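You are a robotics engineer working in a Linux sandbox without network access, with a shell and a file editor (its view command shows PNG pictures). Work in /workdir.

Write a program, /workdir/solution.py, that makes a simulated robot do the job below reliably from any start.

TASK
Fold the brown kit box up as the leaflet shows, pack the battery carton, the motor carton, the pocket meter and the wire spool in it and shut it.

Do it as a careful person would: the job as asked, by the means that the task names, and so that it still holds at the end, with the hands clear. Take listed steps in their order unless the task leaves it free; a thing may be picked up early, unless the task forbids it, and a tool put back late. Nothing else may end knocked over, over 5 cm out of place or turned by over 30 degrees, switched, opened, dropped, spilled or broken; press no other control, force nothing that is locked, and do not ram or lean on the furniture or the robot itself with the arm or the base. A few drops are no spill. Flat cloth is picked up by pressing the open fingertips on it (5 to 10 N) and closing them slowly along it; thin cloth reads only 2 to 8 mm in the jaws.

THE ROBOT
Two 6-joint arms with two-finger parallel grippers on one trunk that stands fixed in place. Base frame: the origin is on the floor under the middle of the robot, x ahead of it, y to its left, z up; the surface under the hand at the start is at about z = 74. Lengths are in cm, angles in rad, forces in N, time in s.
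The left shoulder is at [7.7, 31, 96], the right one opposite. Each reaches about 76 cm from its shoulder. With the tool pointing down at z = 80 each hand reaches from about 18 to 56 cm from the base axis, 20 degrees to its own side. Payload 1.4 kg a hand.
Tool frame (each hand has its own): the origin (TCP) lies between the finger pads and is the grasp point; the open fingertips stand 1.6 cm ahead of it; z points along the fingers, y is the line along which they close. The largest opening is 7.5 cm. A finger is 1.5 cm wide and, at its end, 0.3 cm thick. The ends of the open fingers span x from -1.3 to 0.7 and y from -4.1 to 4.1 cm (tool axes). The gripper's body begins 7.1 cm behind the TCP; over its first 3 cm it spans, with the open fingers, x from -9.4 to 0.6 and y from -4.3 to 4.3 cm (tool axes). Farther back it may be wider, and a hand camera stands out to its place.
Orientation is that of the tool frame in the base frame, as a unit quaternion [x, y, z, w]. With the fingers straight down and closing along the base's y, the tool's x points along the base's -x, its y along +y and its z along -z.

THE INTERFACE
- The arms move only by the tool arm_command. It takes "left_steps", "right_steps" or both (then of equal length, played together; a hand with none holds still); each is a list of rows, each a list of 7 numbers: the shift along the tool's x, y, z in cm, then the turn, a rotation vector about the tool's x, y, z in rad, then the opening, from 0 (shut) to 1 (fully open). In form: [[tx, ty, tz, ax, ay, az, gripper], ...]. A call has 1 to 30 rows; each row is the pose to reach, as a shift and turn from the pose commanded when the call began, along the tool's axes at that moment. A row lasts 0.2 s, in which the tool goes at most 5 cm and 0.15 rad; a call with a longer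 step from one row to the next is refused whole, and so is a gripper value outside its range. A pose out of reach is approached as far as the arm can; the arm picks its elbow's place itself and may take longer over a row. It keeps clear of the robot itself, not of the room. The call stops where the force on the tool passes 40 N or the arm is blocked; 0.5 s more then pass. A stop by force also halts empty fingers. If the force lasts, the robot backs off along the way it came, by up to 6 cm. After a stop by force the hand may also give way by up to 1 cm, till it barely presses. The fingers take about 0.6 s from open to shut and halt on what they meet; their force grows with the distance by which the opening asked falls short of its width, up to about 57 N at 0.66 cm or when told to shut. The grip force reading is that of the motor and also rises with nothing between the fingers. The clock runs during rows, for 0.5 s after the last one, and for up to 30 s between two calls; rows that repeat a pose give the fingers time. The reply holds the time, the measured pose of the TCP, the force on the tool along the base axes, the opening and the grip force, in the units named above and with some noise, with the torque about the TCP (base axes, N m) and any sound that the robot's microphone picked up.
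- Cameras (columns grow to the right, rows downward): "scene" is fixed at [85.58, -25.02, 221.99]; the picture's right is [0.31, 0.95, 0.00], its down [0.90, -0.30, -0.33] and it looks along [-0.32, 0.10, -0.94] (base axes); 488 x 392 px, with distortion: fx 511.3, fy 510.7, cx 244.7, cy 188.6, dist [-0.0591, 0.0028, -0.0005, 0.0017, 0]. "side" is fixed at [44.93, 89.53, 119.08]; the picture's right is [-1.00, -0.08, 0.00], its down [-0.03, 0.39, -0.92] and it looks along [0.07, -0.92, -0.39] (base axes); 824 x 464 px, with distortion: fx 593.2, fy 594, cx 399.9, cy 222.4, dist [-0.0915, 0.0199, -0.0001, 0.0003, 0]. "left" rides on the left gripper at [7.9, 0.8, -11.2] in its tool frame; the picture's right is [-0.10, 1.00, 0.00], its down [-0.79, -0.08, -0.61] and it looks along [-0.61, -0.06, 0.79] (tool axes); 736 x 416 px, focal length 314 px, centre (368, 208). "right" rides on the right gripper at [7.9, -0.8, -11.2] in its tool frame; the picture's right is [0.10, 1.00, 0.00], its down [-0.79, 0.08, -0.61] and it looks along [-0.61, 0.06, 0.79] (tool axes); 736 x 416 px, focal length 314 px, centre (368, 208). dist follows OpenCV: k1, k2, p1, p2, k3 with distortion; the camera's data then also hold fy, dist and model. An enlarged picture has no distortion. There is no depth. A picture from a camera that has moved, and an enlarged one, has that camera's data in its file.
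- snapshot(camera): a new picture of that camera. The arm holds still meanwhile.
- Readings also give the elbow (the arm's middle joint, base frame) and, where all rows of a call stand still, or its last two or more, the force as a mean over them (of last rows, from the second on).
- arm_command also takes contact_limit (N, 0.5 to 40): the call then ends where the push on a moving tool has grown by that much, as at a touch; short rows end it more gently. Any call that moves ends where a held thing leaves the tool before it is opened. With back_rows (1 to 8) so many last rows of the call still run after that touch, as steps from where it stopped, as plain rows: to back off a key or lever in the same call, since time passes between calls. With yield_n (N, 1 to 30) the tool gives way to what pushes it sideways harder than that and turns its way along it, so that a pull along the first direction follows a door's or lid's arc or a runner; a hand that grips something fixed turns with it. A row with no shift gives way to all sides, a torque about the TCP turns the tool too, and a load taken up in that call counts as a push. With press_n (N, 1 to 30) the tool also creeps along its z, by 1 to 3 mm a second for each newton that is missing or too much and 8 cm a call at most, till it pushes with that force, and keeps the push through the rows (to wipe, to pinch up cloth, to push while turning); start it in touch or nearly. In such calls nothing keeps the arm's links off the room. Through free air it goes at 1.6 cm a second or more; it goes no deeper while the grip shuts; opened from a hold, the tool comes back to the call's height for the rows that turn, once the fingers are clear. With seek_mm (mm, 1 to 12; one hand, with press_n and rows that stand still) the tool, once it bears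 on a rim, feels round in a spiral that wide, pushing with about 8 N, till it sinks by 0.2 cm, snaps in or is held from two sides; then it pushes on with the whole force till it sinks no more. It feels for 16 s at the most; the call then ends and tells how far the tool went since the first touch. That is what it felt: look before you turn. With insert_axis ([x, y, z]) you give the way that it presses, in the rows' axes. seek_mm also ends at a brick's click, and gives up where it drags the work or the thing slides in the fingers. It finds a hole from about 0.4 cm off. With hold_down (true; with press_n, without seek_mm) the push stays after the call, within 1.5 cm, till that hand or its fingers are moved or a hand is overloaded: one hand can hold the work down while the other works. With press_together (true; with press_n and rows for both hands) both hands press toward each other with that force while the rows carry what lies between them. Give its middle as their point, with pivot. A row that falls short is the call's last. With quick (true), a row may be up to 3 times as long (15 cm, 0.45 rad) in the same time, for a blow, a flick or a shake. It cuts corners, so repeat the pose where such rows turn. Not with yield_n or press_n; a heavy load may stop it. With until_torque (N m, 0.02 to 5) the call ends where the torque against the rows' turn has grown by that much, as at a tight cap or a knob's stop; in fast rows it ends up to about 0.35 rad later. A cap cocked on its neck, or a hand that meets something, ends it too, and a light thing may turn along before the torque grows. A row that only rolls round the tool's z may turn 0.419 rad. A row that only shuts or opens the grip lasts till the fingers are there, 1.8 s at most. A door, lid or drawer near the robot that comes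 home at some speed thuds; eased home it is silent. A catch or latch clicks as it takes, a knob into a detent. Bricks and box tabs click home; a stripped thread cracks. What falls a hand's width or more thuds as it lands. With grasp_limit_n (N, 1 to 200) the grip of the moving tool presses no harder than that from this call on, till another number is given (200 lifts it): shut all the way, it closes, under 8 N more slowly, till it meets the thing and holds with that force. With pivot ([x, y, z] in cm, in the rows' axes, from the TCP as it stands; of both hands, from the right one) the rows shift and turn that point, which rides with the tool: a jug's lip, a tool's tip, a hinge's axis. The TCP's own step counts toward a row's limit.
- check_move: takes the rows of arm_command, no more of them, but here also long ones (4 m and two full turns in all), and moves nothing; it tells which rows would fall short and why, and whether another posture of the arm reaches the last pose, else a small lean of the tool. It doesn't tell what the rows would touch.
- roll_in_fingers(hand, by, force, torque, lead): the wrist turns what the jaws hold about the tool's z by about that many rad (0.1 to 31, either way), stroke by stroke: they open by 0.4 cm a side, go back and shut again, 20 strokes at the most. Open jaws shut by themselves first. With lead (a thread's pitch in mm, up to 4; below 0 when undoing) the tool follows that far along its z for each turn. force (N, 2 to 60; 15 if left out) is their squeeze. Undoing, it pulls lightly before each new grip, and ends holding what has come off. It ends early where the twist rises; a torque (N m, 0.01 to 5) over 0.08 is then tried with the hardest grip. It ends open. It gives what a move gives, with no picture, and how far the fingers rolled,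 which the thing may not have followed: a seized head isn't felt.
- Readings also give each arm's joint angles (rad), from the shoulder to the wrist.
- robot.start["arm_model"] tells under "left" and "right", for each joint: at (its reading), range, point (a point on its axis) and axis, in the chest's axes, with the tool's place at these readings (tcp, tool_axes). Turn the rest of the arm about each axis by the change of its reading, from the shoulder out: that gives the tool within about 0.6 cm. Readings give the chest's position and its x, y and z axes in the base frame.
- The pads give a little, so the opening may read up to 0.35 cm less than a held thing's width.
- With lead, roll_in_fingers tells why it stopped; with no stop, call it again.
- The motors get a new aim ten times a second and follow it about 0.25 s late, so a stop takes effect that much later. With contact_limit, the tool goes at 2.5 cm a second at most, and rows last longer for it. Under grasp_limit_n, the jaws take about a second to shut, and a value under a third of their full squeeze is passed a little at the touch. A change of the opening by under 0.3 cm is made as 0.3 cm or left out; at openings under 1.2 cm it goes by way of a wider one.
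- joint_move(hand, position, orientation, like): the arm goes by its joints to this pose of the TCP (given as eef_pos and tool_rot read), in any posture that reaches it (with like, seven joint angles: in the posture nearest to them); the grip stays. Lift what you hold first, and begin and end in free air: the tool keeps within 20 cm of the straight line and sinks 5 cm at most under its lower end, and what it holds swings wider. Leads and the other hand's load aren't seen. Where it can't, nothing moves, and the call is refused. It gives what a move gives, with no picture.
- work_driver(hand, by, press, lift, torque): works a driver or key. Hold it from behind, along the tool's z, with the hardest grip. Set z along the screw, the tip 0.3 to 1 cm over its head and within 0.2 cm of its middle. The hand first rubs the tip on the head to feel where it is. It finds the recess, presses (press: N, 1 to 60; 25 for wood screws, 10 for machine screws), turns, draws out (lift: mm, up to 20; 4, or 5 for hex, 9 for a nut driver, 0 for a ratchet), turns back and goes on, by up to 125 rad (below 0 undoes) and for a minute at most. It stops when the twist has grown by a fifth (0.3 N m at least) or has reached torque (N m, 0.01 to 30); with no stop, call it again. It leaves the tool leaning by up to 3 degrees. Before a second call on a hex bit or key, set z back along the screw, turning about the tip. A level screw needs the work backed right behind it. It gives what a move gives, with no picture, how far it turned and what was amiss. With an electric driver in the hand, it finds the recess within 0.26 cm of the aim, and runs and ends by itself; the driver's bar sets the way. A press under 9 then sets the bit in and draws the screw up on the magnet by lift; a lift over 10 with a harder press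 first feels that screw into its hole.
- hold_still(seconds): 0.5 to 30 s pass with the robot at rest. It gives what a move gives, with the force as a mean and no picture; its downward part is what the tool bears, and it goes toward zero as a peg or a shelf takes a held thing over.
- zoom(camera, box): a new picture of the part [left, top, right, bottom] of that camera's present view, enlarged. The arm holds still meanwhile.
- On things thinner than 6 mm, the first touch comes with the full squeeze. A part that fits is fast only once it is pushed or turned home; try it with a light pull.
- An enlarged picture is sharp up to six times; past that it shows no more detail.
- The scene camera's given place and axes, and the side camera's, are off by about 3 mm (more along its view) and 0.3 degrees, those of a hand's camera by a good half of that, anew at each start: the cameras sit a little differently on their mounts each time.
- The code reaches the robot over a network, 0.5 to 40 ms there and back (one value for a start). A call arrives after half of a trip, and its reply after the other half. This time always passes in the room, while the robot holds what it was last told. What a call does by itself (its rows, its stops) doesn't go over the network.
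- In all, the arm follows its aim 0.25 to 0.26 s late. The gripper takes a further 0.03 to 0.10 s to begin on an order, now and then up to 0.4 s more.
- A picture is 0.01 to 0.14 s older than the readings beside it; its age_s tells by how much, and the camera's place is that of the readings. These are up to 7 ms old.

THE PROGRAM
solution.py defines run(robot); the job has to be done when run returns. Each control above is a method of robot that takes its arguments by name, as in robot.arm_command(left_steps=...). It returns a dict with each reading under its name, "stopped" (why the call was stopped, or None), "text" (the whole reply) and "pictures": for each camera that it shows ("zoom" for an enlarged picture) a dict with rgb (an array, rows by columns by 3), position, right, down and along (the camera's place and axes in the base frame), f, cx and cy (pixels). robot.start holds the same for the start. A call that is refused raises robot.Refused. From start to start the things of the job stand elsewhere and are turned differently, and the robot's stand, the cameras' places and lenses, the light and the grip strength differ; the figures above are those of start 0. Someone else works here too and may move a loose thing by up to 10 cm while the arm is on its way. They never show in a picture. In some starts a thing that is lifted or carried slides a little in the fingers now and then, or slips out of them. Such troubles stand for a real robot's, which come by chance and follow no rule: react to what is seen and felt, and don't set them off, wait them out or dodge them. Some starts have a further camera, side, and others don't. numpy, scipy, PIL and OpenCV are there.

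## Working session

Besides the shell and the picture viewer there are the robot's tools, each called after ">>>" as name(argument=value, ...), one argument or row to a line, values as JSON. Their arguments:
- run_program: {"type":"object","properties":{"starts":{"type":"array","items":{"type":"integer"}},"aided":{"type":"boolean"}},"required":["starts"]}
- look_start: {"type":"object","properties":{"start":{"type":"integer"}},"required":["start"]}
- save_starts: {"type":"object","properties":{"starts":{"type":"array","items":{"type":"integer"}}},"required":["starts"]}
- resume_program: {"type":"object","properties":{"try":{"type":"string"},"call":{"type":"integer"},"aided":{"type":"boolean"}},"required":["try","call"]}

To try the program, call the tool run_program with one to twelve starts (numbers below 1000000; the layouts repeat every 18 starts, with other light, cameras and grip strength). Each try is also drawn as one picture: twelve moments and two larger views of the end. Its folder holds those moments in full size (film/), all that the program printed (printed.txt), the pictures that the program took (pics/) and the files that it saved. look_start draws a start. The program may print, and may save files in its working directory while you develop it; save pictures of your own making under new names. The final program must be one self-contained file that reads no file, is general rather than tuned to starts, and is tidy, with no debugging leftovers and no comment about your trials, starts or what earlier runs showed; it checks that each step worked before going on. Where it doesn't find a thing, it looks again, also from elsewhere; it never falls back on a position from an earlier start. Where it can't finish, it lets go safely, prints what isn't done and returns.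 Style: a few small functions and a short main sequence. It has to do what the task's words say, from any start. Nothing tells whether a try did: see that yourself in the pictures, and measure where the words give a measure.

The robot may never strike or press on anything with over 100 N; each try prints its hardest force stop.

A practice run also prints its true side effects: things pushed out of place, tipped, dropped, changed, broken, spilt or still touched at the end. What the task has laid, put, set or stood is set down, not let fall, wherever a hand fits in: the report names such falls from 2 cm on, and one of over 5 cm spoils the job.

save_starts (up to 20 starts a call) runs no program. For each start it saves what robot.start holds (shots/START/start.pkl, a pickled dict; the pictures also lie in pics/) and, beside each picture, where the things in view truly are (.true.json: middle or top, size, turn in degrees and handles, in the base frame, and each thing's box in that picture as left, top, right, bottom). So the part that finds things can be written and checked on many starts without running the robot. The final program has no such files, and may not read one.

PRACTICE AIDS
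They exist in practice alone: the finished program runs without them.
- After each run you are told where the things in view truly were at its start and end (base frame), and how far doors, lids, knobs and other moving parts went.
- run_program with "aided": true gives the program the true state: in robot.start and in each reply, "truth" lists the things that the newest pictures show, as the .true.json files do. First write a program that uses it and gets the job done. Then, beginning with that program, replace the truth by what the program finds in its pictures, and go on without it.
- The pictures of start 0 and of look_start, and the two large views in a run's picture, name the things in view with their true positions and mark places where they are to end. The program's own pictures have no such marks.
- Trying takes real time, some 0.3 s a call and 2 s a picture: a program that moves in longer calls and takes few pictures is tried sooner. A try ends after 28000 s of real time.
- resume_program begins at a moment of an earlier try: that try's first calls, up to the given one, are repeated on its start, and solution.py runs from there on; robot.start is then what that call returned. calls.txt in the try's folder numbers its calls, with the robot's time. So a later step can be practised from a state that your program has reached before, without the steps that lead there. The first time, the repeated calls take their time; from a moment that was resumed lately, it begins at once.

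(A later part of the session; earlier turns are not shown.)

```bash
cd /workdir; cat src/d_items.py; cat dev/x2.py; cat V; cat dev/ps.py; cat dev/dry2.py
```

```text
# ---------------------------------------------------------------- finding the things to pack

SIZES = {'battery carton': (5.9, 5.2, 1.6), 'motor carton': (5.5, 3.2, 2.2),
         'pocket meter': (6.2, 3.4, 2.0), 'wire spool': (4.2, 4.2, 2.1)}
HUES = {'battery carton': 277, 'motor carton': 222, 'pocket meter': 0, 'wire spool': 130}
CARD_HUE = 32
RING = np.array([(cos(a), sin(a)) for a in range(0, 360, 10)])
CELL = 0.125
ROBOT_FRONT = 18.0


@dataclass
class Item:
    name: str
    size: tuple
    frame: Frame

    def round(self):
        return self.name == 'wire spool' and self.size[0] == self.size[1]

    def corners(self):
        base = RING if self.round() else [(1, 1), (-1, 1), (-1, -1), (1, -1)]
        return self.frame.world([(x / 2, y / 2, z) for x, y in base for z in (0, 1)] * np.array(self.size))

    def distance(self, points):
        """From the item's footprint, seen from above."""
        return length((abs(self.frame.local(points)[..., :2]) - np.array(self.size[:2]) / 2).clip(0))


def top_view(picture, centre, radius):
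    """The table seen from above: its points, colours relative to the bare table, and their slopes."""
    grid = table_grid(centre, radius, CELL, 1)
    view = sample(smoothed(picture), project(picture, grid)) + 15
    seen = ~np.isnan(view[..., 0])
    if seen.mean() < 0.05:
        raise Trouble('the place is out of the picture')
    light = view[seen & (view.sum(-1) >= np.median(view[seen].sum(-1)))]
    grey = light[light[:, 2] / light[:, 0] >= np.median(light[:, 2] / light[:, 0])]
    view /= np.median(grey, 0)
    slopes = np.nan_to_num(np.gradient(np.log(view), axis=(1, 0)))
    return grid, cv2.cvtColor(np.nan_to_num(view), cv2.COLOR_RGB2HSV), slopes


def has_hue(hsv, hue):
    return (abs((hsv[..., 0] - hue + 180) % 360 - 180) < 24) & (hsv[..., 1] > 0.09) & (hsv[..., 2] > 0.15)


def silhouette(item, eye, z):
    """Points round the item as seen from `eye` against the level z, and the outward bearing at each."""
    rays = item.corners() - eye
    hull = cv2.convexHull((eye + rays * (z - eye[2]) / rays[:, 2:])[:, :2].astype(np.float32))[:, 0]
    sides = np.roll(hull, -1, 0) - hull
    ends = np.cumsum(length(sides))
    way = np.linspace(0, ends[-1], 60, endpoint=False)
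    k = np.searchsorted(ends, way)
    return hull[k] + sides[k] * (1 - (ends[k] - way) / length(sides[k]))[:, None], bearing(-sides[k, 0], sides[k, 1])


def match_items(grid, hsv, slopes, coloured, eye):
    """(score, item) of each kind of item near the middle of a patch: an edge all round it, and bare table beyond."""
    middle = len(grid) // 2
    busy = np.maximum(coloured, np.tanh(np.hypot(*slopes).max(-1) / 0.08))
    scores = []
    for c, s in RING:
        edge = (abs(c * slopes[0] + s * slopes[1]) - abs(c * slopes[1] - s * slopes[0])).max(-1)
        scores.append(np.tanh(edge.clip(0) / 0.04) - np.roll(busy, (-round(4.5 * s), -round(4.5 * c)), (0, 1)))
    windows = np.lib.stride_tricks.sliding_window_view(np.array(scores), (33, 33), (1, 2))
    for name, (a, b, c) in SIZES.items():
        best = -np.inf, None
        for size, unusual in (((a, b, c), 0), ((a, c, b), 0.15)):
            for yaw in range(0, 180, 4):
                points, out = silhouette(Item(name, size, Frame(*grid[middle, middle, :2], yaw)), eye, grid[0, 0, 2])
                i, j = (((points - grid[0, 0, :2]) / CELL).round().astype(int) - 16).clip(0, windows.shape[1] - 1).T
                total = windows[(out / 10).round().astype(int) % 36, j, i].mean(0) - unusual
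                if total.max() > best[0]:
                    j, i = np.array(np.unravel_index(total.argmax(), total.shape)) + middle - 16
                    best = total.max(), Item(name, size, Frame(*grid[j, i, :2], yaw))
        score, item = best
        inside = hsv[item.distance(grid) == 0]
        shares = {other: min(has_hue(inside, hue).mean(), 0.25) for other, hue in HUES.items()}
        if hsv[item.distance(grid) < 0.6, 2].all() and has_hue(inside, CARD_HUE).mean() < 0.6:
            yield score + shares.pop(name) - max(shares.values()), item


def spot_items(picture, centre, radius):
    """The items in a picture, by name: told by their shape and, unless glare hides it, by their colour."""
    half, matches, found = 64, [], {}
    grid, hsv, slopes = top_view(picture, centre, radius + half * CELL)
    coloured = np.any([has_hue(hsv, hue) for hue in HUES.values()], 0).astype(np.float32)
    heat = cv2.GaussianBlur(np.maximum(coloured, 0.6 * (hsv[..., 2] > 1.2)), (0, 0), 1.4 / CELL)[half:-half, half:-half]
    peaks = np.argwhere((heat > 0.1) & (heat == cv2.dilate(heat, np.ones((31, 31)))))
    for j, i in sorted(peaks, key=lambda peak: -heat[tuple(peak)])[:12]:
        patch = np.s_[j:j + 2 * half + 1, i:i + 2 * half + 1]
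        matches += match_items(grid[patch], hsv[patch], slopes[(slice(None), *patch)], coloured[patch], picture['position'])
    for score, item in sorted(matches, key=lambda match: -match[0]):
        if score > 0.45 and item.name not in found and all(o.distance(item.frame.origin) > 0.5 for o in found.values()):
            found[item.name] = item
    return found


def find_items(bot, names):
    """Look for the items from above, then more widely, then with the left hand's camera."""
    bot.park()
    missing, middle = set(names), TABLE.world((46, 18, 0))
    for spot, radius in ((None, 28), (None, 45), ((32, 12), 20), ((52, 0), 20), ((55, 28), 20), ((30, 38), 20)):
        centre = middle if spot is None else TABLE.world((*spot, 0))
        picture = bot.scene_picture(centre, radius) if spot is None else look_down(bot, 'left', centre, 32)
        found = spot_items(picture, centre, radius)
        bot.items.update({name: found[name] for name in found if spot is None or name in missing})
        missing -= set(found)
        if not missing:
            return
    raise Trouble(f'the {" and the ".join(sorted(missing))} could not be found')


def bare_table(bot):
    """A function that gives, for points of the table, how far it is bare all round them (the items apart)."""
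    centre = TABLE.world((42, 0, 0))
    grid, hsv, slopes = top_view(bot.scene_picture(centre, 44), centre, 50)
    steep = np.hypot(*cv2.GaussianBlur(np.concatenate(slopes), (0, 0), 2).reshape(slopes.shape)).max(-1)
    taken = (steep > 0.015) | (hsv[..., 1] > 0.2) | (hsv[..., 2] < 0.45)
    for item in bot.items.values():
        taken &= item.distance(grid) > 2
    room = cv2.distanceTransform((~taken).astype(np.uint8), cv2.DIST_L2, 5) * CELL
    return lambda points: np.nan_to_num(sample(room, (np.atleast_2d(points)[:, :2] - grid[0, 0, :2]) / CELL))


# ---------------------------------------------------------------- moving the things to pack

def item_grip(place, tilt, gap, height=0):
    """The jaws round an item that lies at `place`, closing along that frame's y."""
    return Goal((place.x, place.y, 1.15 + height), place.R @ ry(tilt) @ DOWN, gap, point=(0, 0, 1))


def fits(bot, item, grip, height):
    """Can the left hand come down to this grip from that height, clear of the table and the other items?"""
    hull = np.r_[HULL[:2] * (1, (grip.gap + 1) / 8, 1), HULL[2:]]
    hull = TABLE.world(grip.p + (hull - grip.point) @ grip.R.T)
    low, room = hull[:, 2] < TABLE_Z + 3.3, np.where(np.arange(len(hull)) < 2, 0.7, 3.5)
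    return (hull[2:, 2].min() > TABLE_Z + 0.9 and hull[:, 0].min() > ROBOT_FRONT
            and all((other.distance(hull) > room)[low].all() for other in bot.items.values() if other.name != item.name)
            and bot.reaches('left', grip, grip.by(0, 0, height)))


def plan_move(bot, item, places, steepest, height):
    """The most upright grip that suits both the item and one of the places: (from, to, tilt, width)."""
    sides = [(turn, item.size[0]) for turn in range(0, 360, 20)] if item.round() else [
        (0, item.size[1]), (180, item.size[1]), (90, item.size[0]), (270, item.size[0])]
    sides.sort(key=lambda side: (side[1], -cos(item.frame.yaw + side[0] + 20)))
    for tilt in (0, -10, 10, -20, 20, -28, -35, -41, -46, -50):
        for turn, width in sides if abs(tilt) <= steepest else ():
            start = item.frame.shifted(0, 0, turn)
            if fits(bot, item, item_grip(start, tilt, min(OPEN, width + 2.4)), 5):
                for end in places:
                    if fits(bot, item, item_grip(end, tilt, width + 1.2), height):
                        return start, end, tilt, width
    return None


def move_item(bot, name, places, steepest=50, height=3):
    """Pick an item up, looking at it again from close by, and set it down at one of the places."""
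    bot.frame = TABLE
    for _ in range(4):
        item = bot.items[name]
        plan = plan_move(bot, item, places, steepest, height)
        if plan is None:
            raise Trouble(f'there is no way to move the {name}')
        start, end, tilt, width = plan
        wide = item_grip(start, tilt, min(OPEN, width + 2.4))
        bot.hop('left', wide.but(p=wide.p - 4 * wide.R[:, 2] + 2.5 * Z, gap=OPEN), 7.5)
        seen = spot_items(bot.hand_picture('left'), item.frame.origin, 6).get(name)
        if seen is None:
            find_items(bot, [name])
            continue
        bot.items[name] = seen
        if length(seen.frame.origin - item.frame.origin) < 1.5:
            break
    else:
        raise Trouble(f'the {name} does not lie still')
    start, end, tilt, width = plan_move(bot, seen, places, steepest, height) or plan
    grasp(bot, name, item_grip(start, tilt, min(OPEN, width + 2.4)), width)
    carry(bot, name, item_grip(end, tilt, 0), width, height)
    bot.items[name] = Item(name, seen.size, end.shifted(0, 0, seen.frame.yaw - start.yaw))


def grasp(bot, name, wide, width):
    bot.hop('left', wide.by(0, 0, 2.8), 3.9)
    bot.settle('left')
    bot.move('left', wide, speed=5)
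    if bot.where('left')[2] > wide.p[2] + 0.8:
        raise Trouble(f'a finger came down on the {name}')
    if abs(bot.move('left', wide.but(gap=0), hold=6, grip=22) - width + 0.15) > 0.55:
        raise Trouble(f'the {name} is not in the jaws')
    bot.move('left', wide.by(0, 0, 3, gap=0), speed=6)


def carry(bot, name, end, width, height):
    """Carry the held item low over the table, at `height` only over the box's wall, and set it down."""
    def check():
        if bot.gap('left') < width - 1:
            raise Trouble(f'the {name} slipped out of the jaws')
    check()
    here = bot.goal('left')
    if height > 3:
        way = np.linspace(here.p, end.p + 3 * Z, 40)
        outside = way[abs(bot.box.local(TABLE.world(way))[:, :2]).max(1) > 15]
        edge = end.but(p=outside[-1]) if len(outside) else here
        bot.move('left', [edge, edge.by(0, 0, height - 3)], speed=12)
        check()
    bot.move('left', end.by(0, 0, height), speed=12)
    check()
    bot.move('left', [end.by(0, 0, 0.6), end.by(0, 0, 0.3 * (height > 3), F=-2 * Z)], speed=6)
    check()
    bot.move('left', bot.goal('left').but(gap=width + 1.2, F=-Z), hold=2)
    bot.move('left', end.by(0, 0, max(height, 4), gap=width + 1.2), speed=8)
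def rote(bot,h):
    a=bot.arms[h];return (rotvec(a.actual(bot.joints(h))[1]@a.goal.R.T)@bot.frame.R/DEG).round(1)
def trial(bot,sx,y,yaw,tilt,dip,M=25,P=26,G=18):
    bot.frame=bot.box=true_box(bot);h='right';width=4.5;J=Astride(sx,y,yaw,0);jaws=lambda *a,**k:J(*a,tilt=tilt,**k)
    if not bot.reaches(h,jaws(-dip,7,0,inset=1.3),jaws(15,4,0)): return say('== unreachable',yaw)
    bot.hop(h, jaws(-2, 7, 0, inset=1.3).by(0, 0, 0.9), 2)
    bot.move(h, [jaws(-2, 7, 2, -7, inset=1.3), jaws(-2, 7, 16, -56, inset=1.3)], speed=4);z0=bot.where(h)[2];r0=rote(bot,h)
    bot.move(h, [jaws(-2.5, span, 16, -8 * span, inset=span / 2 - 2.2) for span in np.linspace(6.6, 4.6, 6)], hold=1, grip=30)
    g1=bot.move(h, [jaws(-dip, width, P, -M-10), jaws(-dip, width, P, -M, 3.5)], hold=3, grip=G);r1=rote(bot,h);z1=bot.where(h)[2];f=bot.reading['right_finger_force']
    g2=bot.move(h, [jaws(6, width, P, 12, 3.5),jaws(12, width, P, 18, 3.5)], spin=14)
    say('== T',(sx,y,yaw,tilt,dip,M,P,G),'z%.2f %.2f'%(z0,z1),r0,r1,'g%.2f f%.0f g%.2f'%(g1,f,g2),'side %.0f'%bot.robot.T['left side' if sx>0 else 'right side']['now'])
    bot.move(h,[jaws(0,5.5,5),jaws(0,6,0).by(0,0,1.5)],grip=200)
def fold_far_side(bot):
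    bot.hop('right',Astride(1,-4,-90,0)(0,7,0).by(0,0,2))
    for a in[(-90,5,3),(-90,5,5),(-90,5,7),(-90,0,3),(-90,0,5),(-90,10,3),(-90,10,5),(-90,-5,5),(-90,18,5),(-90,5,5,25,20,12)]: trial(bot,1,-4,*a)
    for a in[(90,5,3),(90,5,5),(90,0,5),(90,10,5),(90,18,5),(90,-5,5)]: trial(bot,1,6,*a)
STEPS=[calibrate,fold_far_side]
#!/bin/bash
# V RUN [grep pattern] [width] [tail]
for d in /workdir/runs/$1*; do echo "--- $(basename $d)"; grep -E "${2:-==|!!}" $d/log.txt | grep -v "^left\|^right\|^world" | sed -E "s/^(#[0-9]+) [a-z_<>]+\./\1 /; s/(!! ).*\] stopped in/\1/; s/; the commanded.*//; s/-0([, ])/0\1/g" | cut -c1-${3:-170} | tail -${4:-40}; done
"""ps.py RUNGLOB [stage/tag filter] [cols] [scale] [last n]: sheet of the pictures kept by the harness"""
import sys,glob,pickle,cv2,numpy as np
def pics(g,flt=''):
    for f in sorted(glob.glob('/workdir/runs/%s*/pics.pkl'%g)):
        for p in pickle.load(open(f,'rb')):
            if flt in p['stage']+' '+p['tag']+' '+p['kind']: p['run']=f.split('/')[3];p['pic']=dict(p['cam'],rgb=cv2.imdecode(p['png'],1));yield p
def sheet(ims,cols=4,scale=.5,out='/workdir/tmp/a.png'):
    h=max(i.shape[0] for _,i in ims);w=max(i.shape[1] for _,i in ims);o=[]
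    for t,i in ims:
        c=np.zeros((h,w,3),np.uint8);c[:i.shape[0],:i.shape[1]]=np.nan_to_num(i[...,::-1]).clip(0,255);c=cv2.resize(c,None,fx=scale,fy=scale,interpolation=cv2.INTER_AREA)
        cv2.putText(c,t,(3,14),0,.5,(0,255,255),1);o.append(c)
    while len(o)%cols:o.append(o[0]*0)
    cv2.imwrite(out,np.vstack([np.hstack(o[k:k+cols]) for k in range(0,len(o),cols)]))
if __name__=='__main__':
    a=sys.argv[1:]+['']*5;P=list(pics(a[0],a[1]))[-int(a[4] or 99):];print(len(P),P[0]['pic']['rgb'].shape)
    sheet([('%s #%d %s'%(p['run'][9:],p['n'],p['stage']),p['pic']['rgb']) for p in P],int(a[2] or 4),float(a[3] or .5))
"""kinematic dry run of the fold steps: dry2.py FIRST LAST [x0 ...]"""
import sys,pickle,json,time,traceback,glob;sys.path.insert(0,'/workdir/dev')
import lib,dry
from lib import *
class R: Refused=ValueError
GAP={'roll_front_over':.86,'clamp':.86}
def gap(s,h):
    for f in traceback.extract_stack()[::-1]:
        if f.name in GAP: return GAP[f.name]
    return .25
LOG={}
class A:
    def __init__(s,a,h): s.fk=a.actual;s.h=h
def play(s,paths,grip=None):
    f=[x for x in traceback.extract_stack() if x.filename.endswith('lib.py') and x.name not in('move','swing','hop','rise','park','look','settle')][-1];L=LOG.setdefault(f.name,[99,9,'',99,''])
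    for stage in zip(*paths.values()):
        for h,(q,g) in zip(paths,stage):
            a=s.arms[h];a.q,a.goal,a.sent=q,g,q;c=a.command(q,g);m=np.minimum(np.minimum(q,c)-a.limits[:,0],a.limits[:,1]-np.maximum(q,c));m[2]=min(m[2],c[2]-.3)
            if m.min()<L[1]: L[1:3]=m.min(),'%s J%d:%d'%(h[0],m.argmin()+1,f.lineno)
        G=dry.gaps(*[dry.spheres(A(a,h),a.q,a.goal.gap/7.5) for h,a in s.arms.items()])
        if G[0]<L[0]: L[0]=G[0];L[4]=f.lineno
        L[3]=min(L[3],G[1],G[2])
Bot.play=play;Bot.gap=gap;Bot.wait=lambda s,t:None;Bot.joints=lambda s,h:s.arms[h].q
def fb(bot,edges): bot.frame=bot.box;return bot.box
lib.find_box=fb;lib.bring_within_reach=lambda b:fb(b,0)
if hasattr(lib,'find_lid'): lib.find_lid=lambda bot,*a,**k:(fb(bot,0),(39,17))[1]
names=[s.__name__ for s in STEPS]
for x in map(float,sys.argv[3:] or (35,39)):
    r=R();r.start=pickle.load(open('/workdir/shots/17/start.pkl','rb'));bot=Bot(r);bot.heard='click click';bot.box=bot.workplace=Frame(x,-8,0);LOG.clear()
    for h,a in bot.arms.items(): a.goal=Goal(TABLE.world(PARK[h]),DOWN,OPEN);a.q=a.posture(a.goal)
    for st in STEPS[names.index(sys.argv[1]):names.index(sys.argv[2])+1]:
        if st.__name__=='pack': continue
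        try: st(bot)
        except Trouble as e:
            print(x,st.__name__,e,[(f.name,f.lineno) for f in traceback.extract_tb(e.__traceback__)][1:-1])
            for h,a in bot.arms.items(): a.goal=Goal(TABLE.world(PARK[h]),DOWN,OPEN);a.q=a.posture(a.goal)
    print(x,'; '.join('%s %s%s%s'%(k,'arm%.1f:%s '%(v[0],v[4]) if v[0]<2 else '','lim%.2f %s '%(v[1],v[2]) if v[1]<.15 else '','plate%.1f'%v[3] if v[3]<2.5 else '') for k,v in LOG.items() if v[0]<2 or v[1]<.15 or v[3]<2.5))
```

```bash
cd /workdir; cat dev/pre.py
```

```text
VL=rx(-33)@rz(-90)@DOWN; VR=rx(33)@rz(90)@DOWN
WORK=(39,-7,0)
def park(b):
    at=lambda p:G((np.array(p)-b.O)@b.RB,b.RB.T@DOWN,0)
    up={h:b.cur(h,TIP).but(F=(0,0,0),M=(0,0,0)) for h in b.A}
    b.move(**{h:[u,u.but(p=(*u.p[:2],max(u.p[2],9))),at((32,28 if h=='left' else -48,90))] for h,u in up.items()},v=20,w=.7)
def look(b,tag):
    park(b);b.r.snapshot(camera='scene');b.move(left=b.cur('left'));b.rep(tag);b.setbox()
def drag(b,x,y,yaw):
    P=G((0,-5,.3),DOWN,1);b.move(right=[P.by(0,0,3)]);b.move(right=P.but(F=(0,0,-10)),v=4,hold=1);b.rep('d','right')
    O,RB=np.array([x,y,74.]),rz(yaw);E=P.but(p=(O+RB@P.p-b.O)@b.RB,R=b.RB.T@RB@DOWN,F=(0,0,-10))
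    for t,v in((.25,2),(.5,6),(.75,2),(1,6)):
        b.move(right=E.but(p=P.p+(E.p-P.p)*t),v=v,hold=1);b.rep('d','right')
    b.O,b.RB=O,RB;b.move(right=[P,P.by(0,0,3)],v=6);b.rep('d','right')
def press(b,h,P,F=15):
    c=b.cur(h,TIP).but(F=(0,0,0),M=(0,0,0));b.move(**{h:[c,c.but(p=(*c.p[:2],max(7,c.p[2]))),P.but(p=(*P.p[:2],7)),P.by(0,0,1)]})
    P=P.but(F=(0,0,-F));b.move(**{h:[P.but(F=(0,0,-2)),P]},v=4);return P

Z=np.array([0,0,1.])
def start(robot):
    b=Bot(robot,CAL17); b.setbox()
    drag(b,*WORK);look(b,'dragged')
    if b.r.G is not None: b.O=np.array([40.3,-3.6,74]);b.RB=rz(1)
    H=press(b,'left',G((6,-1,.3),rx(-43)@rz(-15)@DOWN),12)
    return b,H
def tip(b,h):
    p,R=b.pose(h);return (p+R@b.A[h].off-b.O)@b.RB
X=np.array([1.,0,0]);Y=np.array([0,1.,0])
def hop(b,h,P,z=8,**k):
    c=b.cur(h,P.off).but(F=(0,0,0),M=(0,0,0));b.move(**{h:[c,c.but(p=(*c.p[:2],max(z,c.p[2]))),P.but(p=(*P.p[:2],max(z,P.p[2]))),P]},**k)
def lift(b,h,H,hinge,n,L,end,N=5,yaw=0):
    """friction lift; n=+1 pushes toward +y"""
    o='left' if h=='right' else 'right';hinge=np.array(hinge,float);out=lambda t:np.array([0,-n*np.cos(t*D),np.sin(t*D)])
    P=G(hinge+L*out(0)+.2*Z,rz(yaw)@rx(58*n)@DOWN)
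    aim=(H.p-P.p)*[1,1,0];aim=aim/(aim[1]*n)-n*Y
    hop(b,h,P.by(0,-n,1));b.move(**{h:[P.by(0,-.7*n,0,F=-Z),P.but(F=2*n*Y-Z)]},v=3,hold=1)
    b.move(**{h:P.but(F=N*(n*Y+aim)-Z),o:H.but(F=H.F-.6*N*(n*Y+aim))},hold=1);b.rep('push',h)
    b.move(**{h:[P.but(p=hinge+L*out(t)+.2*Z,F=N*(aim-out(t))+min(1,t/8)*out(t+90)) for t in range(3,end+1,3)]},v=4,hold=10);b.rep('lift',h)
    b.move(**{h:P.but(p=hinge+(L+1.5)*out(end)),o:H});b.rep('rel')
def err(b,h):
    A=b.A[h];q=np.array(b.last[h+'_joint angles'])[J];(p,R),(p0,R0)=A.fk(A.qc)[:2],A.fk(q)[:2]
    return 'err %.1f rot %.2f dq %s'%(np.linalg.norm(p-p0),np.linalg.norm(rvec(R.T@R0)),A.qc-q)

def grip(b,h): return 'gap%.2f f%.1f'%(b.last[h+'_finger_gap'],b.last[h+'_finger_force'])
def rote(b,h): return 'r%.1f,%.1f,%.1f'%tuple(rvec(b.pose(h)[1]@b.goal(h)[1].T)@b.RB/D)
def Mh(t): return 90*D*min(t,.41*t+8.6)
def go(b,h,tag,g,lim=None,hold=0,**k):
    b.move(**{h:g},hold=hold,opts=dict(grasp_limit_n=lim) if lim else {},**k)
    if tag: b.rep(tag+' '+grip(b,h)+' '+rote(b,h)+' '+err(b,h)[:8],h)
    return b.last[h+'_finger_gap']
def wait(b,t): b.last=b.r.hold_still(seconds=t)
class Crease:
    def __init__(s,b,h,at,out,L,R0,lean,k=0): s.__dict__.update(locals());s.at=np.array([*at,.28]);s.out=np.array(out,float);s.ax=np.cross(out,Z);s.tip=R0[:,0]*np.sign(R0[:,0]@np.cross(R0[:,1],Z))*0
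    def jaw(s,f,gap,P,M=0,shut=None,a=0,tilt=None):
        if tilt is None: tilt=5+s.k*max(0,f-10)
        R=rodr(s.ax*f*D)@s.R0@ry(-tilt)
        return G(s.at-a*s.out,R,(gap if shut is None else shut)/7.5,-P*Z+P*np.clip(f/200,0,.15)*s.lean,(.4 if tilt>0 else -.2,-np.sign(s.R0[:,1]@s.out)*gap/2,1.8),M*s.ax)
    def lift(s,top=35,z=7):
        b,h,jaw,L=s.b,s.h,s.jaw,s.L;W=L+2.5
        hop(b,h,jaw(8,W,0,a=1.3).by(0,0,1.5),z=z);b.move(**{h:jaw(-2,W,0,a=1.3).by(0,0,.8)})
        b.move(**{h:[jaw(-2,W,2,-W,a=1.3),jaw(-2,W,16,-8*W,a=1.3)]},v=4)
        go(b,h,'close',[jaw(-2.5,W-d,16,-8*(W-d),a=1.3-d/2) for d in np.arange(.4,2.5,.4)],30,1)
        go(b,h,'',[jaw(-3,L,26,-35),jaw(-3,L,26,-25,L-1)],18,3)
        go(b,h,'f20',[jaw(9,L,26,18,L-1),jaw(20,L,24,28,L-1)],w=.25)
        gap=go(b,h,'top',jaw(top,L,20,40,L-1),w=.4);wait(b,3)
        go(b,h,'open',[jaw(top,gap,10),jaw(top,L+.9,8),jaw(0,L+.9,8)])
    def fold(s,top,tilt,k):
        b,h,jaw,L=s.b,s.h,s.jaw,s.L
        for n in range(3):
            gap=go(b,h,'shut',[jaw(0,L+.9,22),jaw(0,L-.5,22,0,0)],20,8 if n else 3)
            if gap<L-1.6: break
            t=47+np.arccos(min(gap/L,1))/D;gap=go(b,h,'f47',[jaw(25,gap,18,25,0,tilt=5+15*k),jaw(47,gap,14,Mh(t)-15,0,tilt=5+37*k)],w=.4);wait(b,3)
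            go(b,h,'open',[jaw(47,gap,10,tilt=5+37*k),jaw(47,L+.9,8,tilt=5+37*k),jaw(0,L+.9,8)])
        go(b,h,'tilt',[jaw(0,gap,10,0,gap+1),jaw(0,gap+1,10,tilt=tilt)])
        go(b,h,'grip',[jaw(0,gap+1,18,tilt=tilt),jaw(0,.3,18,45,0,tilt=tilt)],200,3)
        for f in(25,45,top): go(b,h,'F%d'%f,jaw(f,.3,13,Mh(90+f)*.9,0,tilt=tilt),w=.4)
        wait(b,4);b.rep('held',h)
        go(b,h,'',[jaw(25,.3,10,25,0,tilt=tilt),jaw(0,.3,8,0,0,tilt=tilt),jaw(0,2,3,tilt=tilt)]);go(b,h,'up',jaw(5,3,0,tilt=max(tilt,15)).by(0,0,5.5))
def sides(b):
    hop(b,'left',G((-3,33,12),VL))
    c=Crease(b,'right',(8.85,-4),X,4.5,rz(90)@DOWN,X);c.lift(z=3);c.fold(62,10,.1)
    b.setbox()
    c=Crease(b,'right',(-8.85,6),-X,4.5,rz(90)@DOWN,X,.85);c.lift();c.fold(54,42,.85)
def drag2(b,x,y,yaw):
    P=G((0,-5,.3),DOWN,1);hop(b,'right',P.by(0,0,1),z=4);b.move(right=P.but(F=(0,0,-10)),v=4)
    O,RB=np.array([x,y,74.]),rz(yaw);E=P.but(p=(O+RB@P.p-b.O)@b.RB,R=b.RB.T@RB@DOWN,F=(0,0,-10))
    d=(E.p-P.p)/np.linalg.norm(E.p-P.p)*3.5;b.move(right=[P.but(F=E.F+d),E.but(F=E.F+d)],v=5,hold=1);b.rep('d','right')
    c=b.cur('right').but(p=tip(b,'right')*[1,1,0]+.3*Z,F=(0,0,-2));b.move(right=[c,c.by(0,0,3,F=(0,0,0))],v=6)
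def start2(robot):
    b=Bot(robot,CAL17); b.setbox()
    drag2(b,37,-6,0);look(b,'dragged')
    if b.r.G is not None: b.O=np.array([37,-6,74.]);b.RB=rz(0)
    return b
def other(h): return 'left' if h=='right' else 'right'
def hold(b,h,y,N=14,x=0):
    P=G((x,y,.3),VR if h=='right' else VL,1,off=(.4,0,1.8));hop(b,h,P.by(0,0,1),z=8)
    P=P.but(F=(0,0,-N));b.move(**{h:[P.but(F=(0,0,-2)),P]},v=4);return P
def ear(b,h,sx,sy,top=135,r=4.2):
    o=other(h);H=G((sx*8.7,-sy*4.5,.3),ry(sx*3)@(VR if sy>0 else VL),.6,off=(.4,0,1.8))
    R=VL if sy>0 else VR;c=np.array([sx*8.9,sy*8.8,2.4])
    def at(t,gap=.7,k=1):
        d=np.array([-sx*np.sin(t*D),sy*np.cos(t*D),0]);n=np.array([sx*np.cos(t*D),sy*np.sin(t*D),0])
        return G(c+r*d+gap*n,R,0,-n*k*2)
    hop(b,o,H.by(sx*.6,0,.6),z=6.5);go(b,o,'hold',[H.but(g=0),H.but(g=0,F=(0,0,-10))],200,2,v=3)
    hop(b,h,at(-30,2,0),z=6.5)
    for t in range(45,top+1,45): b.move(**{h:[at(u) for u in range(t-45 if t>45 else -27,t+1,9)]},v=6);b.rep('ear%d'%t,h)
    wait(b,3);b.rep('w',h)
    b.move(**{h:[at(t,1,0) for t in (top-20,top-40,top-60)]+[at(top-65,1.2,0).by(0,0,4.5)]},v=8)
    b.move(**{o:[H,H.by(sx*.5,0,6)]});b.rep('rel')
def ears(b):
    for h,sy in(('right',-1),('left',1)):
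        b.setbox();hop(b,h,G((0,sy*18,10),VL if sy>0 else VR))
        for sx in(1,-1): b.setbox();ear(b,h,sx,sy)
def dyz(t): return np.array([0,np.cos(t*D),np.sin(t*D)])
def chain(t,f,a): return np.array([0,9.15,.14])+4.82*dyz(t)+.69*dyz(t+f)+a*dyz(t+2*f)
def upto96(robot):
    b=start2(robot);sides(b);look(b,'sides');ears(b);look(b,'ears');return b
def roll(t,f,beta,mode):
    psi=t+2*f;C=chain(t,f,3.1);n=dyz(psi+90);cr=lambda a,c:np.cross(a,c)[0];O=chain(0,0,0)-5.51*Y
    M1,M2=.9*Mh(t),.9*Mh(f)*min(1,t/40);F=n*M2/3.9;rest=M1-cr(C-O,F);L=C-.35*n;gap=0 if mode==0 else 6;M=0*X
    e=dyz(beta-90)
    if mode==2:
        w=dyz(t-90);gap=(.15-(L-O)@w)/(e@w);T=L+gap*e
        if beta>=t: T=O+4.8*dyz(t)+.15*w;gap=(T-L)@e
        FT=-w*rest/((T-O)@dyz(t));M=np.cross(T-L,FT);F=F+FT
    else: F=F+dyz(psi)*np.clip(rest/cr(C-O,dyz(psi)),-.3*M2/3.75,.4*M2/3.75)
    return G(L,rx(beta-90)@DOWN,gap/7.5,F,(.1,-gap/2,1.8),M)
def front1(b,h='left'):
    c=Crease(b,h,(0,13.9),Y,5.3,DOWN,-Y*0,.6);c.lift(top=38);b.move(left=b.cur(h).by(0,0,6,F=(0,0,0)));b.rep('up')
    b.zoom('side',b.O+b.RB@[0,10,3],14)
def fold2(s,top=35,k=0):
    b,h,jaw,L=s.b,s.h,s.jaw,s.L;tilt=5+k*(top-10)
    for n in range(3):
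        gap=go(b,h,'shut',[jaw(0,L+.9,22),jaw(0,L-.5,22,0,0)],20,8 if n else 3)
        if gap<L-1.6: break
        gap=go(b,h,'f47',[jaw(25,gap,18,20,0),jaw(45,gap,14,25,0)],w=.4);wait(b,3)
        go(b,h,'open',[jaw(45,gap,10),jaw(45,L+.9,8),jaw(0,L+.9,8)])
    go(b,h,'',[jaw(0,gap,10,0,gap+1),jaw(0,gap+1,10,tilt=tilt)])
    go(b,h,'grip',[jaw(0,gap+1,16,tilt=tilt),jaw(0,.3,16,30,0,tilt=tilt)],200,3)
    go(b,h,'twist',jaw(top,.3,12,50,0,tilt=tilt),w=.4);wait(b,3)
    go(b,h,'back',[jaw(0,.3,8,15,0,tilt=tilt),jaw(0,1.5,3,tilt=tilt),jaw(0,1.5,0,tilt=tilt).by(0,0,.5)])
    go(b,h,'up',jaw(5,3,0,tilt=max(tilt,15)).by(0,0,5.5))
def flatten(b,sx,top=162):
    h='right';u=lambda t:np.array([sx*np.cos(t*D),0,np.sin(t*D)]);O=np.array([sx*8.65,-4,.14]);R=rx(20)@rz(90)@DOWN
    def at(t,k=1,out=0):
        r=3.9-(t-90)/140;F=k*min(22+.26*t,.85*max(t-72,0))/r*(u(t+90)-.35*u(t)*np.clip((t-90)/20,0,1))
        return G(O+r*u(t)+(.45+out)*u(t-90),R,0,F,(.3,0,1.8))
    hop(b,h,at(90,0,2.3),z=6.5);H=hold(b,'left',6,16,-sx*2)
    for ts in((90,100),(110,120),(130,140),(150,top)):
        gs=[at(t) for t in ts];b.move(right=gs,left=H,v=4);b.rep('s%d'%ts[-1],h)
    wait(b,4);b.rep('w',h)
    b.move(right=[at(140,.6),at(120,.3),at(100,0),at(90,0,1),at(90,0,1).by(0,0,3)],v=5);b.rep('rel')
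    b.move(left=[H.but(F=0*X),H.by(0,3,8,F=0*X)])
def sides2(b):
    hop(b,'left',G((-3,33,12),VL))
    for sx in(1,-1):
        k=0.1 if sx>0 else .85;c=Crease(b,'right',(sx*8.85,-4 if sx>0 else 6),sx*X,4.5,rz(90)@DOWN,X,k);c.lift(z=3 if sx>0 else 7);fold2(c,k=k);b.setbox();flatten(b,sx);hop(b,'left',G((-3,33,12),VL));b.setbox()
def flatten2(b,sx,top=157,gap=1.6):
    h='right';T=[90,110,130,140,148,157]
    def at(t,k=1,g=0):
        gap=1.6;g=g or gap;c,s=-np.cos(t*D),np.sin(t*D);x=min(4.8*c+.14*s-gap,2.9*c/s-.14/s);z=2.9 if t<128 else min(2.9,x*s/c+.14/c)
        F=k*np.array([-sx*np.interp(t,T,[1.5,3.5,5,5.5,4.5,3.5] if sx>0 else [1.5,3.5,5,7,7,7]),0,-np.interp(t,T,[0,.5,2,10,17,23])])
        return G((sx*(8.65-x-gap/2),-3.5,z+.14),VR,g/7.5,F,(.3,0,1.8))
    hop(b,h,at(90,0,4).by(sx*1.3,0,0),z=6.5)
    H=G((-sx*3.5,4,.3),rx(-40)@rz(-90)@DOWN,.5,off=(.4,0,1.8));hop(b,'left',H.by(0,0,1),z=8);H=H.but(F=-16*Z);b.move(left=[H.but(F=-2*Z),H],v=4)
    for ts in((90,100,110,120,130),(140,),(148,),(top,)):
        b.move(right=[at(t) for t in ts],v=4);b.rep('s%d'%ts[-1]+grip(b,h),h)
    wait(b,4);b.rep('w',h)
    b.move(right=[at(140,.5,2),at(120,.3,3),at(95,0,3),at(95,0,3).by(0,0,3.5)],v=5);b.rep('rel')
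    b.move(left=[H.but(F=0*X),H.by(0,3,8,F=0*X)])
def sides3(b):
    hop(b,'left',G((-3,33,12),VL))
    for sx in(1,-1):
        k=0.1 if sx>0 else .85;c=Crease(b,'right',(sx*8.85,-4 if sx>0 else 6),sx*X,4.5,rz(90)@DOWN,X,k);c.lift(z=3 if sx>0 else 7);fold2(c,k=k);b.setbox();flatten2(b,sx);hop(b,'left',G((-3,33,12),VL));b.setbox()

def sides4(b):
    hop(b,'left',G((-3,33,12),VL))
    for sx in(1,-1):
        k=0.1 if sx>0 else .85;c=Crease(b,'right',(sx*8.85,-4 if sx>0 else 6),sx*X,4.5,rz(90)@DOWN,X,k);c.lift(z=3 if sx>0 else 7);fold2(c,k=k);b.setbox()
    flatten2(b,-1);hop(b,'left',G((-3,33,12),VL));b.setbox()
def holdfar(b,y=0,N=18):
    h='right';R=ry(-2)@rx(43)@rz(90)@DOWN;s=np.sign(R[0,1])
    at=lambda gap,F:G((3.7,y,.3),R,gap/7.5,(0,0,-F),(.4,-s*gap/2,1.8))
    hop(b,h,at(7.5,0).by(0,0,1),z=8);b.move(right=[at(7.5,2),at(7.5,N)],v=4)
    go(b,h,'holdfar',[at(g,N) for g in(7,6.5,6,5.5,5.1)],200,2);return at(5.1,N)
def precrease(b):
    h='left';c=Crease(b,h,(1,13.7),Y,5.5,DOWN,-Y*0,.6);c.lift(top=38);L=c.L;jaw=c.jaw
    gap=go(b,h,'shut',[jaw(0,L+.9,22),jaw(0,L-.5,22,0,0)],20,3)
    gap=go(b,h,'f47',[jaw(25,gap,18,20,0),jaw(45,gap,14,25,0)],w=.4);wait(b,3)
    go(b,h,'open',[jaw(45,gap,10),jaw(45,L+.9,8),jaw(0,L+.9,8)])
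    b.move(left=jaw(0,L+.9,0).by(0,0,7));b.rep('up')
def pushover(b,H,x=2,top=150):
    h='left'
    def at(t,k=1,out=0):
        a=3.5;p=np.array([x,13.97,.14])+.69*dyz(t/3)+a*dyz(t)+(.45+out)*dyz(t-90)
        return G(p,rx(np.interp(t,[60,120],[-25,-10]))@DOWN,0,k*np.interp(t,[40,90,150],[3,6,6.5])*dyz(max(t,70)+90))
    hop(b,h,at(40,0).by(0,3,0),z=6)
    for t in range(60,top+1,30):
        gs=[at(u) for u in range(t-20,t+1,10)];b.move(left=gs,right=H.but(F=H.F-.5*gs[-1].F[1]*Y),v=4);b.rep('p%d'%t,h)
    wait(b,3);b.rep('w',h)
    b.move(left=[at(top-20,.3),at(top-50,0),at(70,0,1),at(60,0,2)],right=H,v=5);b.rep('rel')
def upto125(robot):
    b=start2(robot);sides4(b);look(b,'sides');ears(b);look(b,'ears');precrease(b);b.zoom('side',b.O+b.RB@[0,10,3],14);b.setbox();return b,holdfar(b)
def wall(t,w,psi,a,out=.14): return np.array([0,9.15,.14])+4.82*dyz(t)+.69*dyz(t+w)+a*dyz(t+psi)+out*dyz(t+psi-90)
def vjaw(T,beta,gap,F,M=0,x=1): return G(T+x*X,rx(beta-90)@DOWN,gap/7.5,F,(.1,gap/2,1.8),M*X)
def front2(b,H):
    h='left';O=np.array([0,9.15,.14])
    def step(tag,gs,v=4,w=.4,hold=0): b.move(left=gs,right=H.but(F=H.F-.5*gs[-1].F[1]*Y),v=v,w=w,hold=hold);b.rep(tag+' '+grip(b,h)+' '+rote(b,h),h)
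    def lead(t,k=1):
        gap=np.interp(t,[20,70],[0,4.4]);psi=np.interp(t,[0,15],[17,30]);L=wall(t,psi/5,psi,3.2,.2);F=k*np.interp(t,[0,10],[1,4])*dyz(t+psi+90)
        return vjaw(L-gap*dyz(122),32,gap,F,np.cross(gap*dyz(122),F)[0])
    P=lead(0,0).but(p=(1,17.8,.25))
    hop(b,h,P.by(0,3,.6),z=5);b.move(left=[P.by(0,2,0,F=-Z),P.but(F=-2*Y-Z)],v=4);b.rep('under',h)
    for t in(30,60,90): step('t%d'%t,[lead(u) for u in range(t-20,t+1,10)])
    b.zoom('side',b.O+b.RB@[0,10,3],14)
    def pinch(psi,k=1):
        w=max(psi/5,(psi-60)*.75);a=3.6;L=wall(90,w,psi,a)
        if L[2]<2.2: a=(wall(90,w,psi,0)[2]-2.2)/-dyz(90+psi)[2];L=wall(90,w,psi,a)
        T=np.array([0,9.33,min(4.3,L[2])]);e=L-T;beta=np.degrees(np.arctan2(e[2],e[1]))%360-90
        FL=k*34/(a+.3)*dyz(psi+180);zT=4.3 if beta<89 else 4.8;FT=-Y*max(0,(36-np.cross(L-O,FL)[0])/(zT-.14))
        return vjaw(T,beta,np.linalg.norm(e),FL+FT,np.cross(e,FL)[0]-FT[1]*(zT-T[2]))
    for psi in(55,75,95,115,135,155,170):
        step('psi%d'%psi,[pinch(psi-10),pinch(psi)])
        if psi in(95,135,170): b.zoom('side',b.O+b.RB@[0,10,3],14)
    go(b,h,'shut',pinch(180).but(g=0),200,4)
    go(b,h,'open',G((1,8.5,2),DOWN,.5));b.move(left=G((1,8.5,8),DOWN,.5));b.rep('up');b.zoom('side',b.O+b.RB@[0,10,3],14)
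def upto116(robot):
    b=start2(robot);sides4(b);look(b,'sides');ears(b);look(b,'ears')
    c=Crease(b,'left',(1,13.7),Y,5.5,DOWN,-Y*0,.6);c.lift(top=38);b.move(left=c.jaw(0,6.4,0).by(0,0,7));b.setbox();return b
def lift_front(b,y0=13.1,top=43,x=-1):
    h='left';E=19.27
    def jaw(f,gap,P,M=0,shut=None,y=y0,lean=0):
        tilt=5+.6*max(0,f-10)
        return G((x,y,.28),rx(f)@DOWN@ry(-tilt),(gap if shut is None else shut)/7.5,-P*Z-lean*Y,(.4,-gap/2,1.8),M*X)
    L=E-y0;W=7.5;s=lambda gap:y0-(gap-L)/2
    hop(b,h,jaw(8,W,0,y=s(W)).by(0,0,1.5),z=7);b.move(left=jaw(-2,W,0,y=s(W)).by(0,0,.8))
    b.move(left=[jaw(-2,W,2,-W,y=s(W)),jaw(-2,W,16,-8*W,y=s(W))],v=4)
    go(b,h,'close',[jaw(-2.5,g,16,-8*g,y=s(g)) for g in np.linspace(W,L,5)[1:]],30,1)
    go(b,h,'sq',[jaw(-3,L,26,-35),jaw(-3,L,26,-25,L-1,lean=4)],19,3)
    go(b,h,'f12',[jaw(6,L,26,22,L-1,lean=4),jaw(12,L,24,35,L-1,lean=4)],w=.25)
    go(b,h,'f20',[jaw(20,L-.3,24,40,L-1,lean=3)],w=.25)
    go(b,h,'f31',jaw(31,L-.6,20,40,L-1.1),w=.4);gap=go(b,h,'top',jaw(top,L-.9,20,40,L-1.3),w=.4);wait(b,3)
    go(b,h,'open',[jaw(top,gap,10),jaw(top,L+.9,8),jaw(0,L+.9,8)]);b.move(left=jaw(0,L+.9,0).by(0,0,7));b.setbox()
def upto107(robot):
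    b=start2(robot);sides4(b);look(b,'sides');ears(b);look(b,'ears');return b

def under(b):
    h='right';R=ry(-3)@VR
    W=G((-8.75,2,2.3),R,.4,off=(.2,0,1.8));P=vjaw(np.array([0,17.6,.3]),32,0,0*X)
    hop(b,'left',P.by(0,5,.8),z=8)
    hop(b,h,W,z=7);go(b,h,'gripwall',W.but(g=0),25,3)
    go(b,h,'raised',W.by(0,0,2.8,g=0),v=5,hold=1)
    b.move(left=[P.by(0,3,.3),P.but(F=-Z)],v=5);b.rep('under','left')
    b.zoom('side',b.O+b.RB@[0,10,3],14)
    go(b,h,'down',W.by(0,0,.7,g=0),v=4);go(b,h,'open',W.by(0,0,.7),hold=1)
def front3(b,H):
    h='left';O=np.array([0,9.15,.14])
    def step(tag,gs,v=4,w=.4,hold=0): b.move(left=gs,right=H.but(F=H.F-.5*gs[-1].F[1]*Y),v=v,w=w,hold=hold);b.rep(tag+' '+grip(b,h)+' '+rote(b,h),h)
    def lead(t,k=1):
        gap=np.interp(t,[20,70],[0,4.4]);psi=np.interp(t,[0,15],[0,10]);L=wall(t,psi/2,psi,3.0,.2);F=k*np.interp(t,[0,10],[1,4])*dyz(t+psi+90)
        return vjaw(L-gap*dyz(122),32,gap,F,np.cross(gap*dyz(122),F)[0])
    for t in(30,60,90): step('t%d'%t,[lead(u) for u in range(t-20,t+1,10)])
    def pinch(psi,k=1):
        w=min(psi-10,95);a=3.3;L=wall(90,w,psi,a)
        if L[2]<2.2: a=(wall(90,w,psi,0)[2]-2.2)/-dyz(90+psi)[2];L=wall(90,w,psi,a)
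        T=np.array([0,9.33,min(4.3,L[2])]);e=L-T;beta=np.degrees(np.arctan2(e[2],e[1]))%360-90
        FL=k*34/(a+.5)*dyz(psi+180);zT=4.3 if beta<89 else 4.8;FT=-Y*max(0,(36-np.cross(L-O,FL)[0])/(zT-.14))
        return vjaw(T,beta,np.linalg.norm(e),FL+FT,np.cross(e,FL)[0]-FT[1]*(zT-T[2]))
    for psi in(35,55,75,95,115,135):
        step('psi%d'%psi,[pinch(psi-10),pinch(psi)])
        if psi in(95,135): b.zoom('side',b.O+b.RB@[0,10,3],14)
    low=lambda z,gap,F,M=0:vjaw(np.array([0,9.4,z]),90,gap,-F*Z-2*Y,M+F*gap/2)
    step('l1',[low(2,3.6,12,12)]);step('l2',[low(1,3.9,18,12),low(.3,3.9,18,12)],hold=2)
    step('l3',[low(.3,3,6,8),low(.4,2.3,2,4)])
    P=low(.45,1,0);go(b,h,'shut',P.but(g=0),200,4);b.say(b.last['text'][-400:-200].replace('\n',' '))
    go(b,h,'ease',P.but(g=0,F=-2*Y-2*Z),10,6)
    go(b,h,'open',G((1,8.5,1),DOWN,.5));b.move(left=G((1,8.5,8),DOWN,.5));b.rep('up');b.zoom('side',b.O+b.RB@[0,10,3],14)
def upto138(robot):
    b=upto107(robot);under(b);front3(b,holdfar(b));return b

def dr(t): return np.array([0,-np.cos(t*D),np.sin(t*D)])
def lidpt(bw,l,u,out=0): return np.array([0,-9.15,.14])+4.8*dr(bw)+u*dr(bw+l)+out*dr(bw+l-90)
def seat(b):
    h='left';b.move(left=b.cur(h).by(0,5,0),right=b.cur('right').but(F=0*X,g=.8));hop(b,'right',G((0,-22,9),VR))
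    P=G((0,8.6,5.1),rz(-90)@DOWN,0);hop(b,h,P.by(0,0,1),z=7)
    for F in(10,20,27): go(b,h,'seat%d'%F,P.but(F=-F*Z),v=3,hold=2);b.say([l for l in b.last['text'].split('\n') if 'lick' in l])
    go(b,h,'off',[P,P.by(0,0,2)])
def clamp(b):
    h='left';C=G((0,8.8,.9),DOWN,.45);hop(b,h,C,z=6.5);C=C.but(g=0);go(b,h,'clamp',C,200,3);return C
def raise_lid(b,C):
    h='right';R=rz(-30)@rx(58)@DOWN;P=G((0,-33,.6),R,0)
    hop(b,h,P.by(0,-5,.5),z=8)
    go(b,'left','lifted',C.but(p=C.p+3.5*Z,R=rx(-4)@DOWN),v=5,hold=1)
    go(b,h,'under',P.by(0,0,-.2),v=6);b.zoom('side',b.O+b.RB@[0,-10,3],30)
    H=C.but(F=-10*Z,M=100*X);go(b,'left','held',[C,H],v=5)
    def at(bw,l,u,yaw,lean,k=1):
        return G(lidpt(bw,l,u,.35)-X*min(3,bw/6),rz(yaw)@rx(lean)@DOWN,0,k*33/(u+4.3)*dr(bw+l+90))
    for gs in([(6,5,19,-30,58),(11,11,18.5,-30,58),(16,21,18,-30,58)],[(18,28,17,-30,58),(20,36,15.5,-28,60)],[(27,32,13,-24,62),(36,28,10,-20,62)],[(45,25,8,-15,60),(55,24,6.5,-10,58)],[(65,23,5.5,-10,56),(75,24,5,-10,54)],[(85,26,4.6,-10,52),(92,33,4.5,-10,50),(92,47,4.5,-10,45)]):
        gs=[at(*g) for g in gs];b.move(right=gs,left=H.but(F=-14*Z-gs[-1].F[1]*Y,M=140*X),v=8);b.rep('r',h,'left')
    wait(b,3);b.zoom('side',b.O+b.RB@[0,-5,10],30)
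    b.move(right=[at(75,30,5,-10,54,.3),at(55,22,7,-10,58,0),at(40,15,14,-20,62,0),at(36,15,23,-30,55,0)],left=H,v=12);b.rep('left','left');return H
def ear2(b,sx,top=152,r=4.2):
    h='right';sy=-1;c=np.array([sx*8.7,sy*8.8,2.4])
    def at(t,gap=.7,k=1):
        d=np.array([-sx*np.sin(t*D),sy*np.cos(t*D),0]);n=np.array([sx*np.cos(t*D),sy*np.sin(t*D),0])
        return G(c+r*d+gap*n,VR,0,-n*k*2)
    hop(b,h,at(60,1,0),z=6.5);go(b,h,'ear',[at(u) for u in np.linspace(70,top,10)],v=6);wait(b,3);b.rep('w',h)
    b.move(right=[at(t,1,0) for t in (top-20,top-40,top-60,top-75)]+[at(top-80,1.2,0).by(0,0,4.5)],v=8);b.rep('rel')
def upto170(robot):
    b=upto138(robot);seat(b);b.setbox();C=clamp(b);b.move(left=C.but(F=-10*Z,M=100*X));ear2(b,1);ear2(b,-1);b.H=raise_lid(b,C);b.C=C;return b

def carry(b,x,y,yaw):
    C=b.C;b.move(left=C.by(0,0,.4));b.O=np.array([x,y,74.]);b.RB=rz(yaw)
    b.move(left=[C.by(0,0,.4),C,b.H],v=10,w=.5,hold=1);b.rep('carried','left')
def lidang(b,d=(39,17)):
    if b.r.G is not None or 'lid' not in b.truth(): return d
    T=b.truth();v=(np.array(T['lid']['pivot'])-b.O)@b.RB;return np.degrees(np.arctan2(v[2]-.14,-v[1]-9.15)),T['lid']['now']
def wing(b,sx,bw,l,top=152,tau=15):
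    h='right';u=dr(bw+l);n=dr(bw+l+90)
    def at(t,gap=0,M=0,back=0):
        w=sx*X*np.cos(t*D)+n*np.sin(t*D);z=-(u*np.cos(tau*D)+w*np.sin(tau*D));x=-w*np.cos(tau*D)+u*np.sin(tau*D)
        return G(lidpt(bw,l,13.5)+sx*8.23*X+2.5*w-back*z,np.array([x,np.cross(z,x),z]).T,gap/7.5,M=M*np.cross(sx*X,n))
    t0=0 if sx>0 else 20;P=at(t0,7,0,3.8);b.move(right=[P.by(*(-sx*5*n)),P,at(t0,7)] if sx>0 else [at(80,4,0,5.5).by(*n),at(50,4,0,5.5).by(*n),P,at(t0,7)]);go(b,h,'grip',[at(t0,1.5),at(t0)],200,3);b.zoom('side',b.O+b.RB@lidpt(bw,l,12),25)
    for ts in((30,45,60,75,90),(105,120,135,top)): go(b,h,'t%d'%ts[-1],[at(t,0,35) for t in ts],w=.6);b.rep('','left')
    wait(b,3);b.zoom('side',b.O+b.RB@lidpt(bw,l,12),25)
    b.move(right=[at(135,0,25),at(115,0,10),at(95),at(92,2.5)],hold=2);go(b,h,'out',at(92,2.5,0,5.5))
    return at
def flap(b,bw,l,top=100,tau=20):
    h='right'
    def at(t,gap=0,M=0,back=0,drop=0):
        e=bw+l-drop;w=dr(e+t);z=-(w*np.cos(tau*D)-X*np.sin(tau*D));x=-(X*np.cos(tau*D)+w*np.sin(tau*D))
        return G(lidpt(bw-drop/2,l-drop/2,17.35)+1.3*w-back*z,np.array([x,np.cross(z,x),z]).T,gap/7.5,M=-M*X)
    return at
def doflap(b,at):
    h='right';b.move(right=[at(0,5,0,4.5),at(0,5)]);go(b,h,'grip',at(0),200,3)
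    for ts in((10,20,30),(45,60,75),(90,100)): go(b,h,'t%d'%ts[-1],[at(t,0,35,0,t/5) for t in ts],w=.6)
    wait(b,3);b.zoom('side',b.O+b.RB@[0,-15,12],25)
    b.move(right=[at(80,0,20,0,16),at(55,0,0,0,5),at(50,3,0,0,5)],hold=2);go(b,h,'out',at(50,3,0,4.5,5))
def upto201(robot):
    b=upto170(robot);carry(b,40,1,-28);a=lidang(b);b.say(a)
    wing(b,1,*a);carry(b,41,0,-12);a=lidang(b);b.say(a);wing(b,-1,*a);a=lidang(b);doflap(b,flap(b,*a));return b
```

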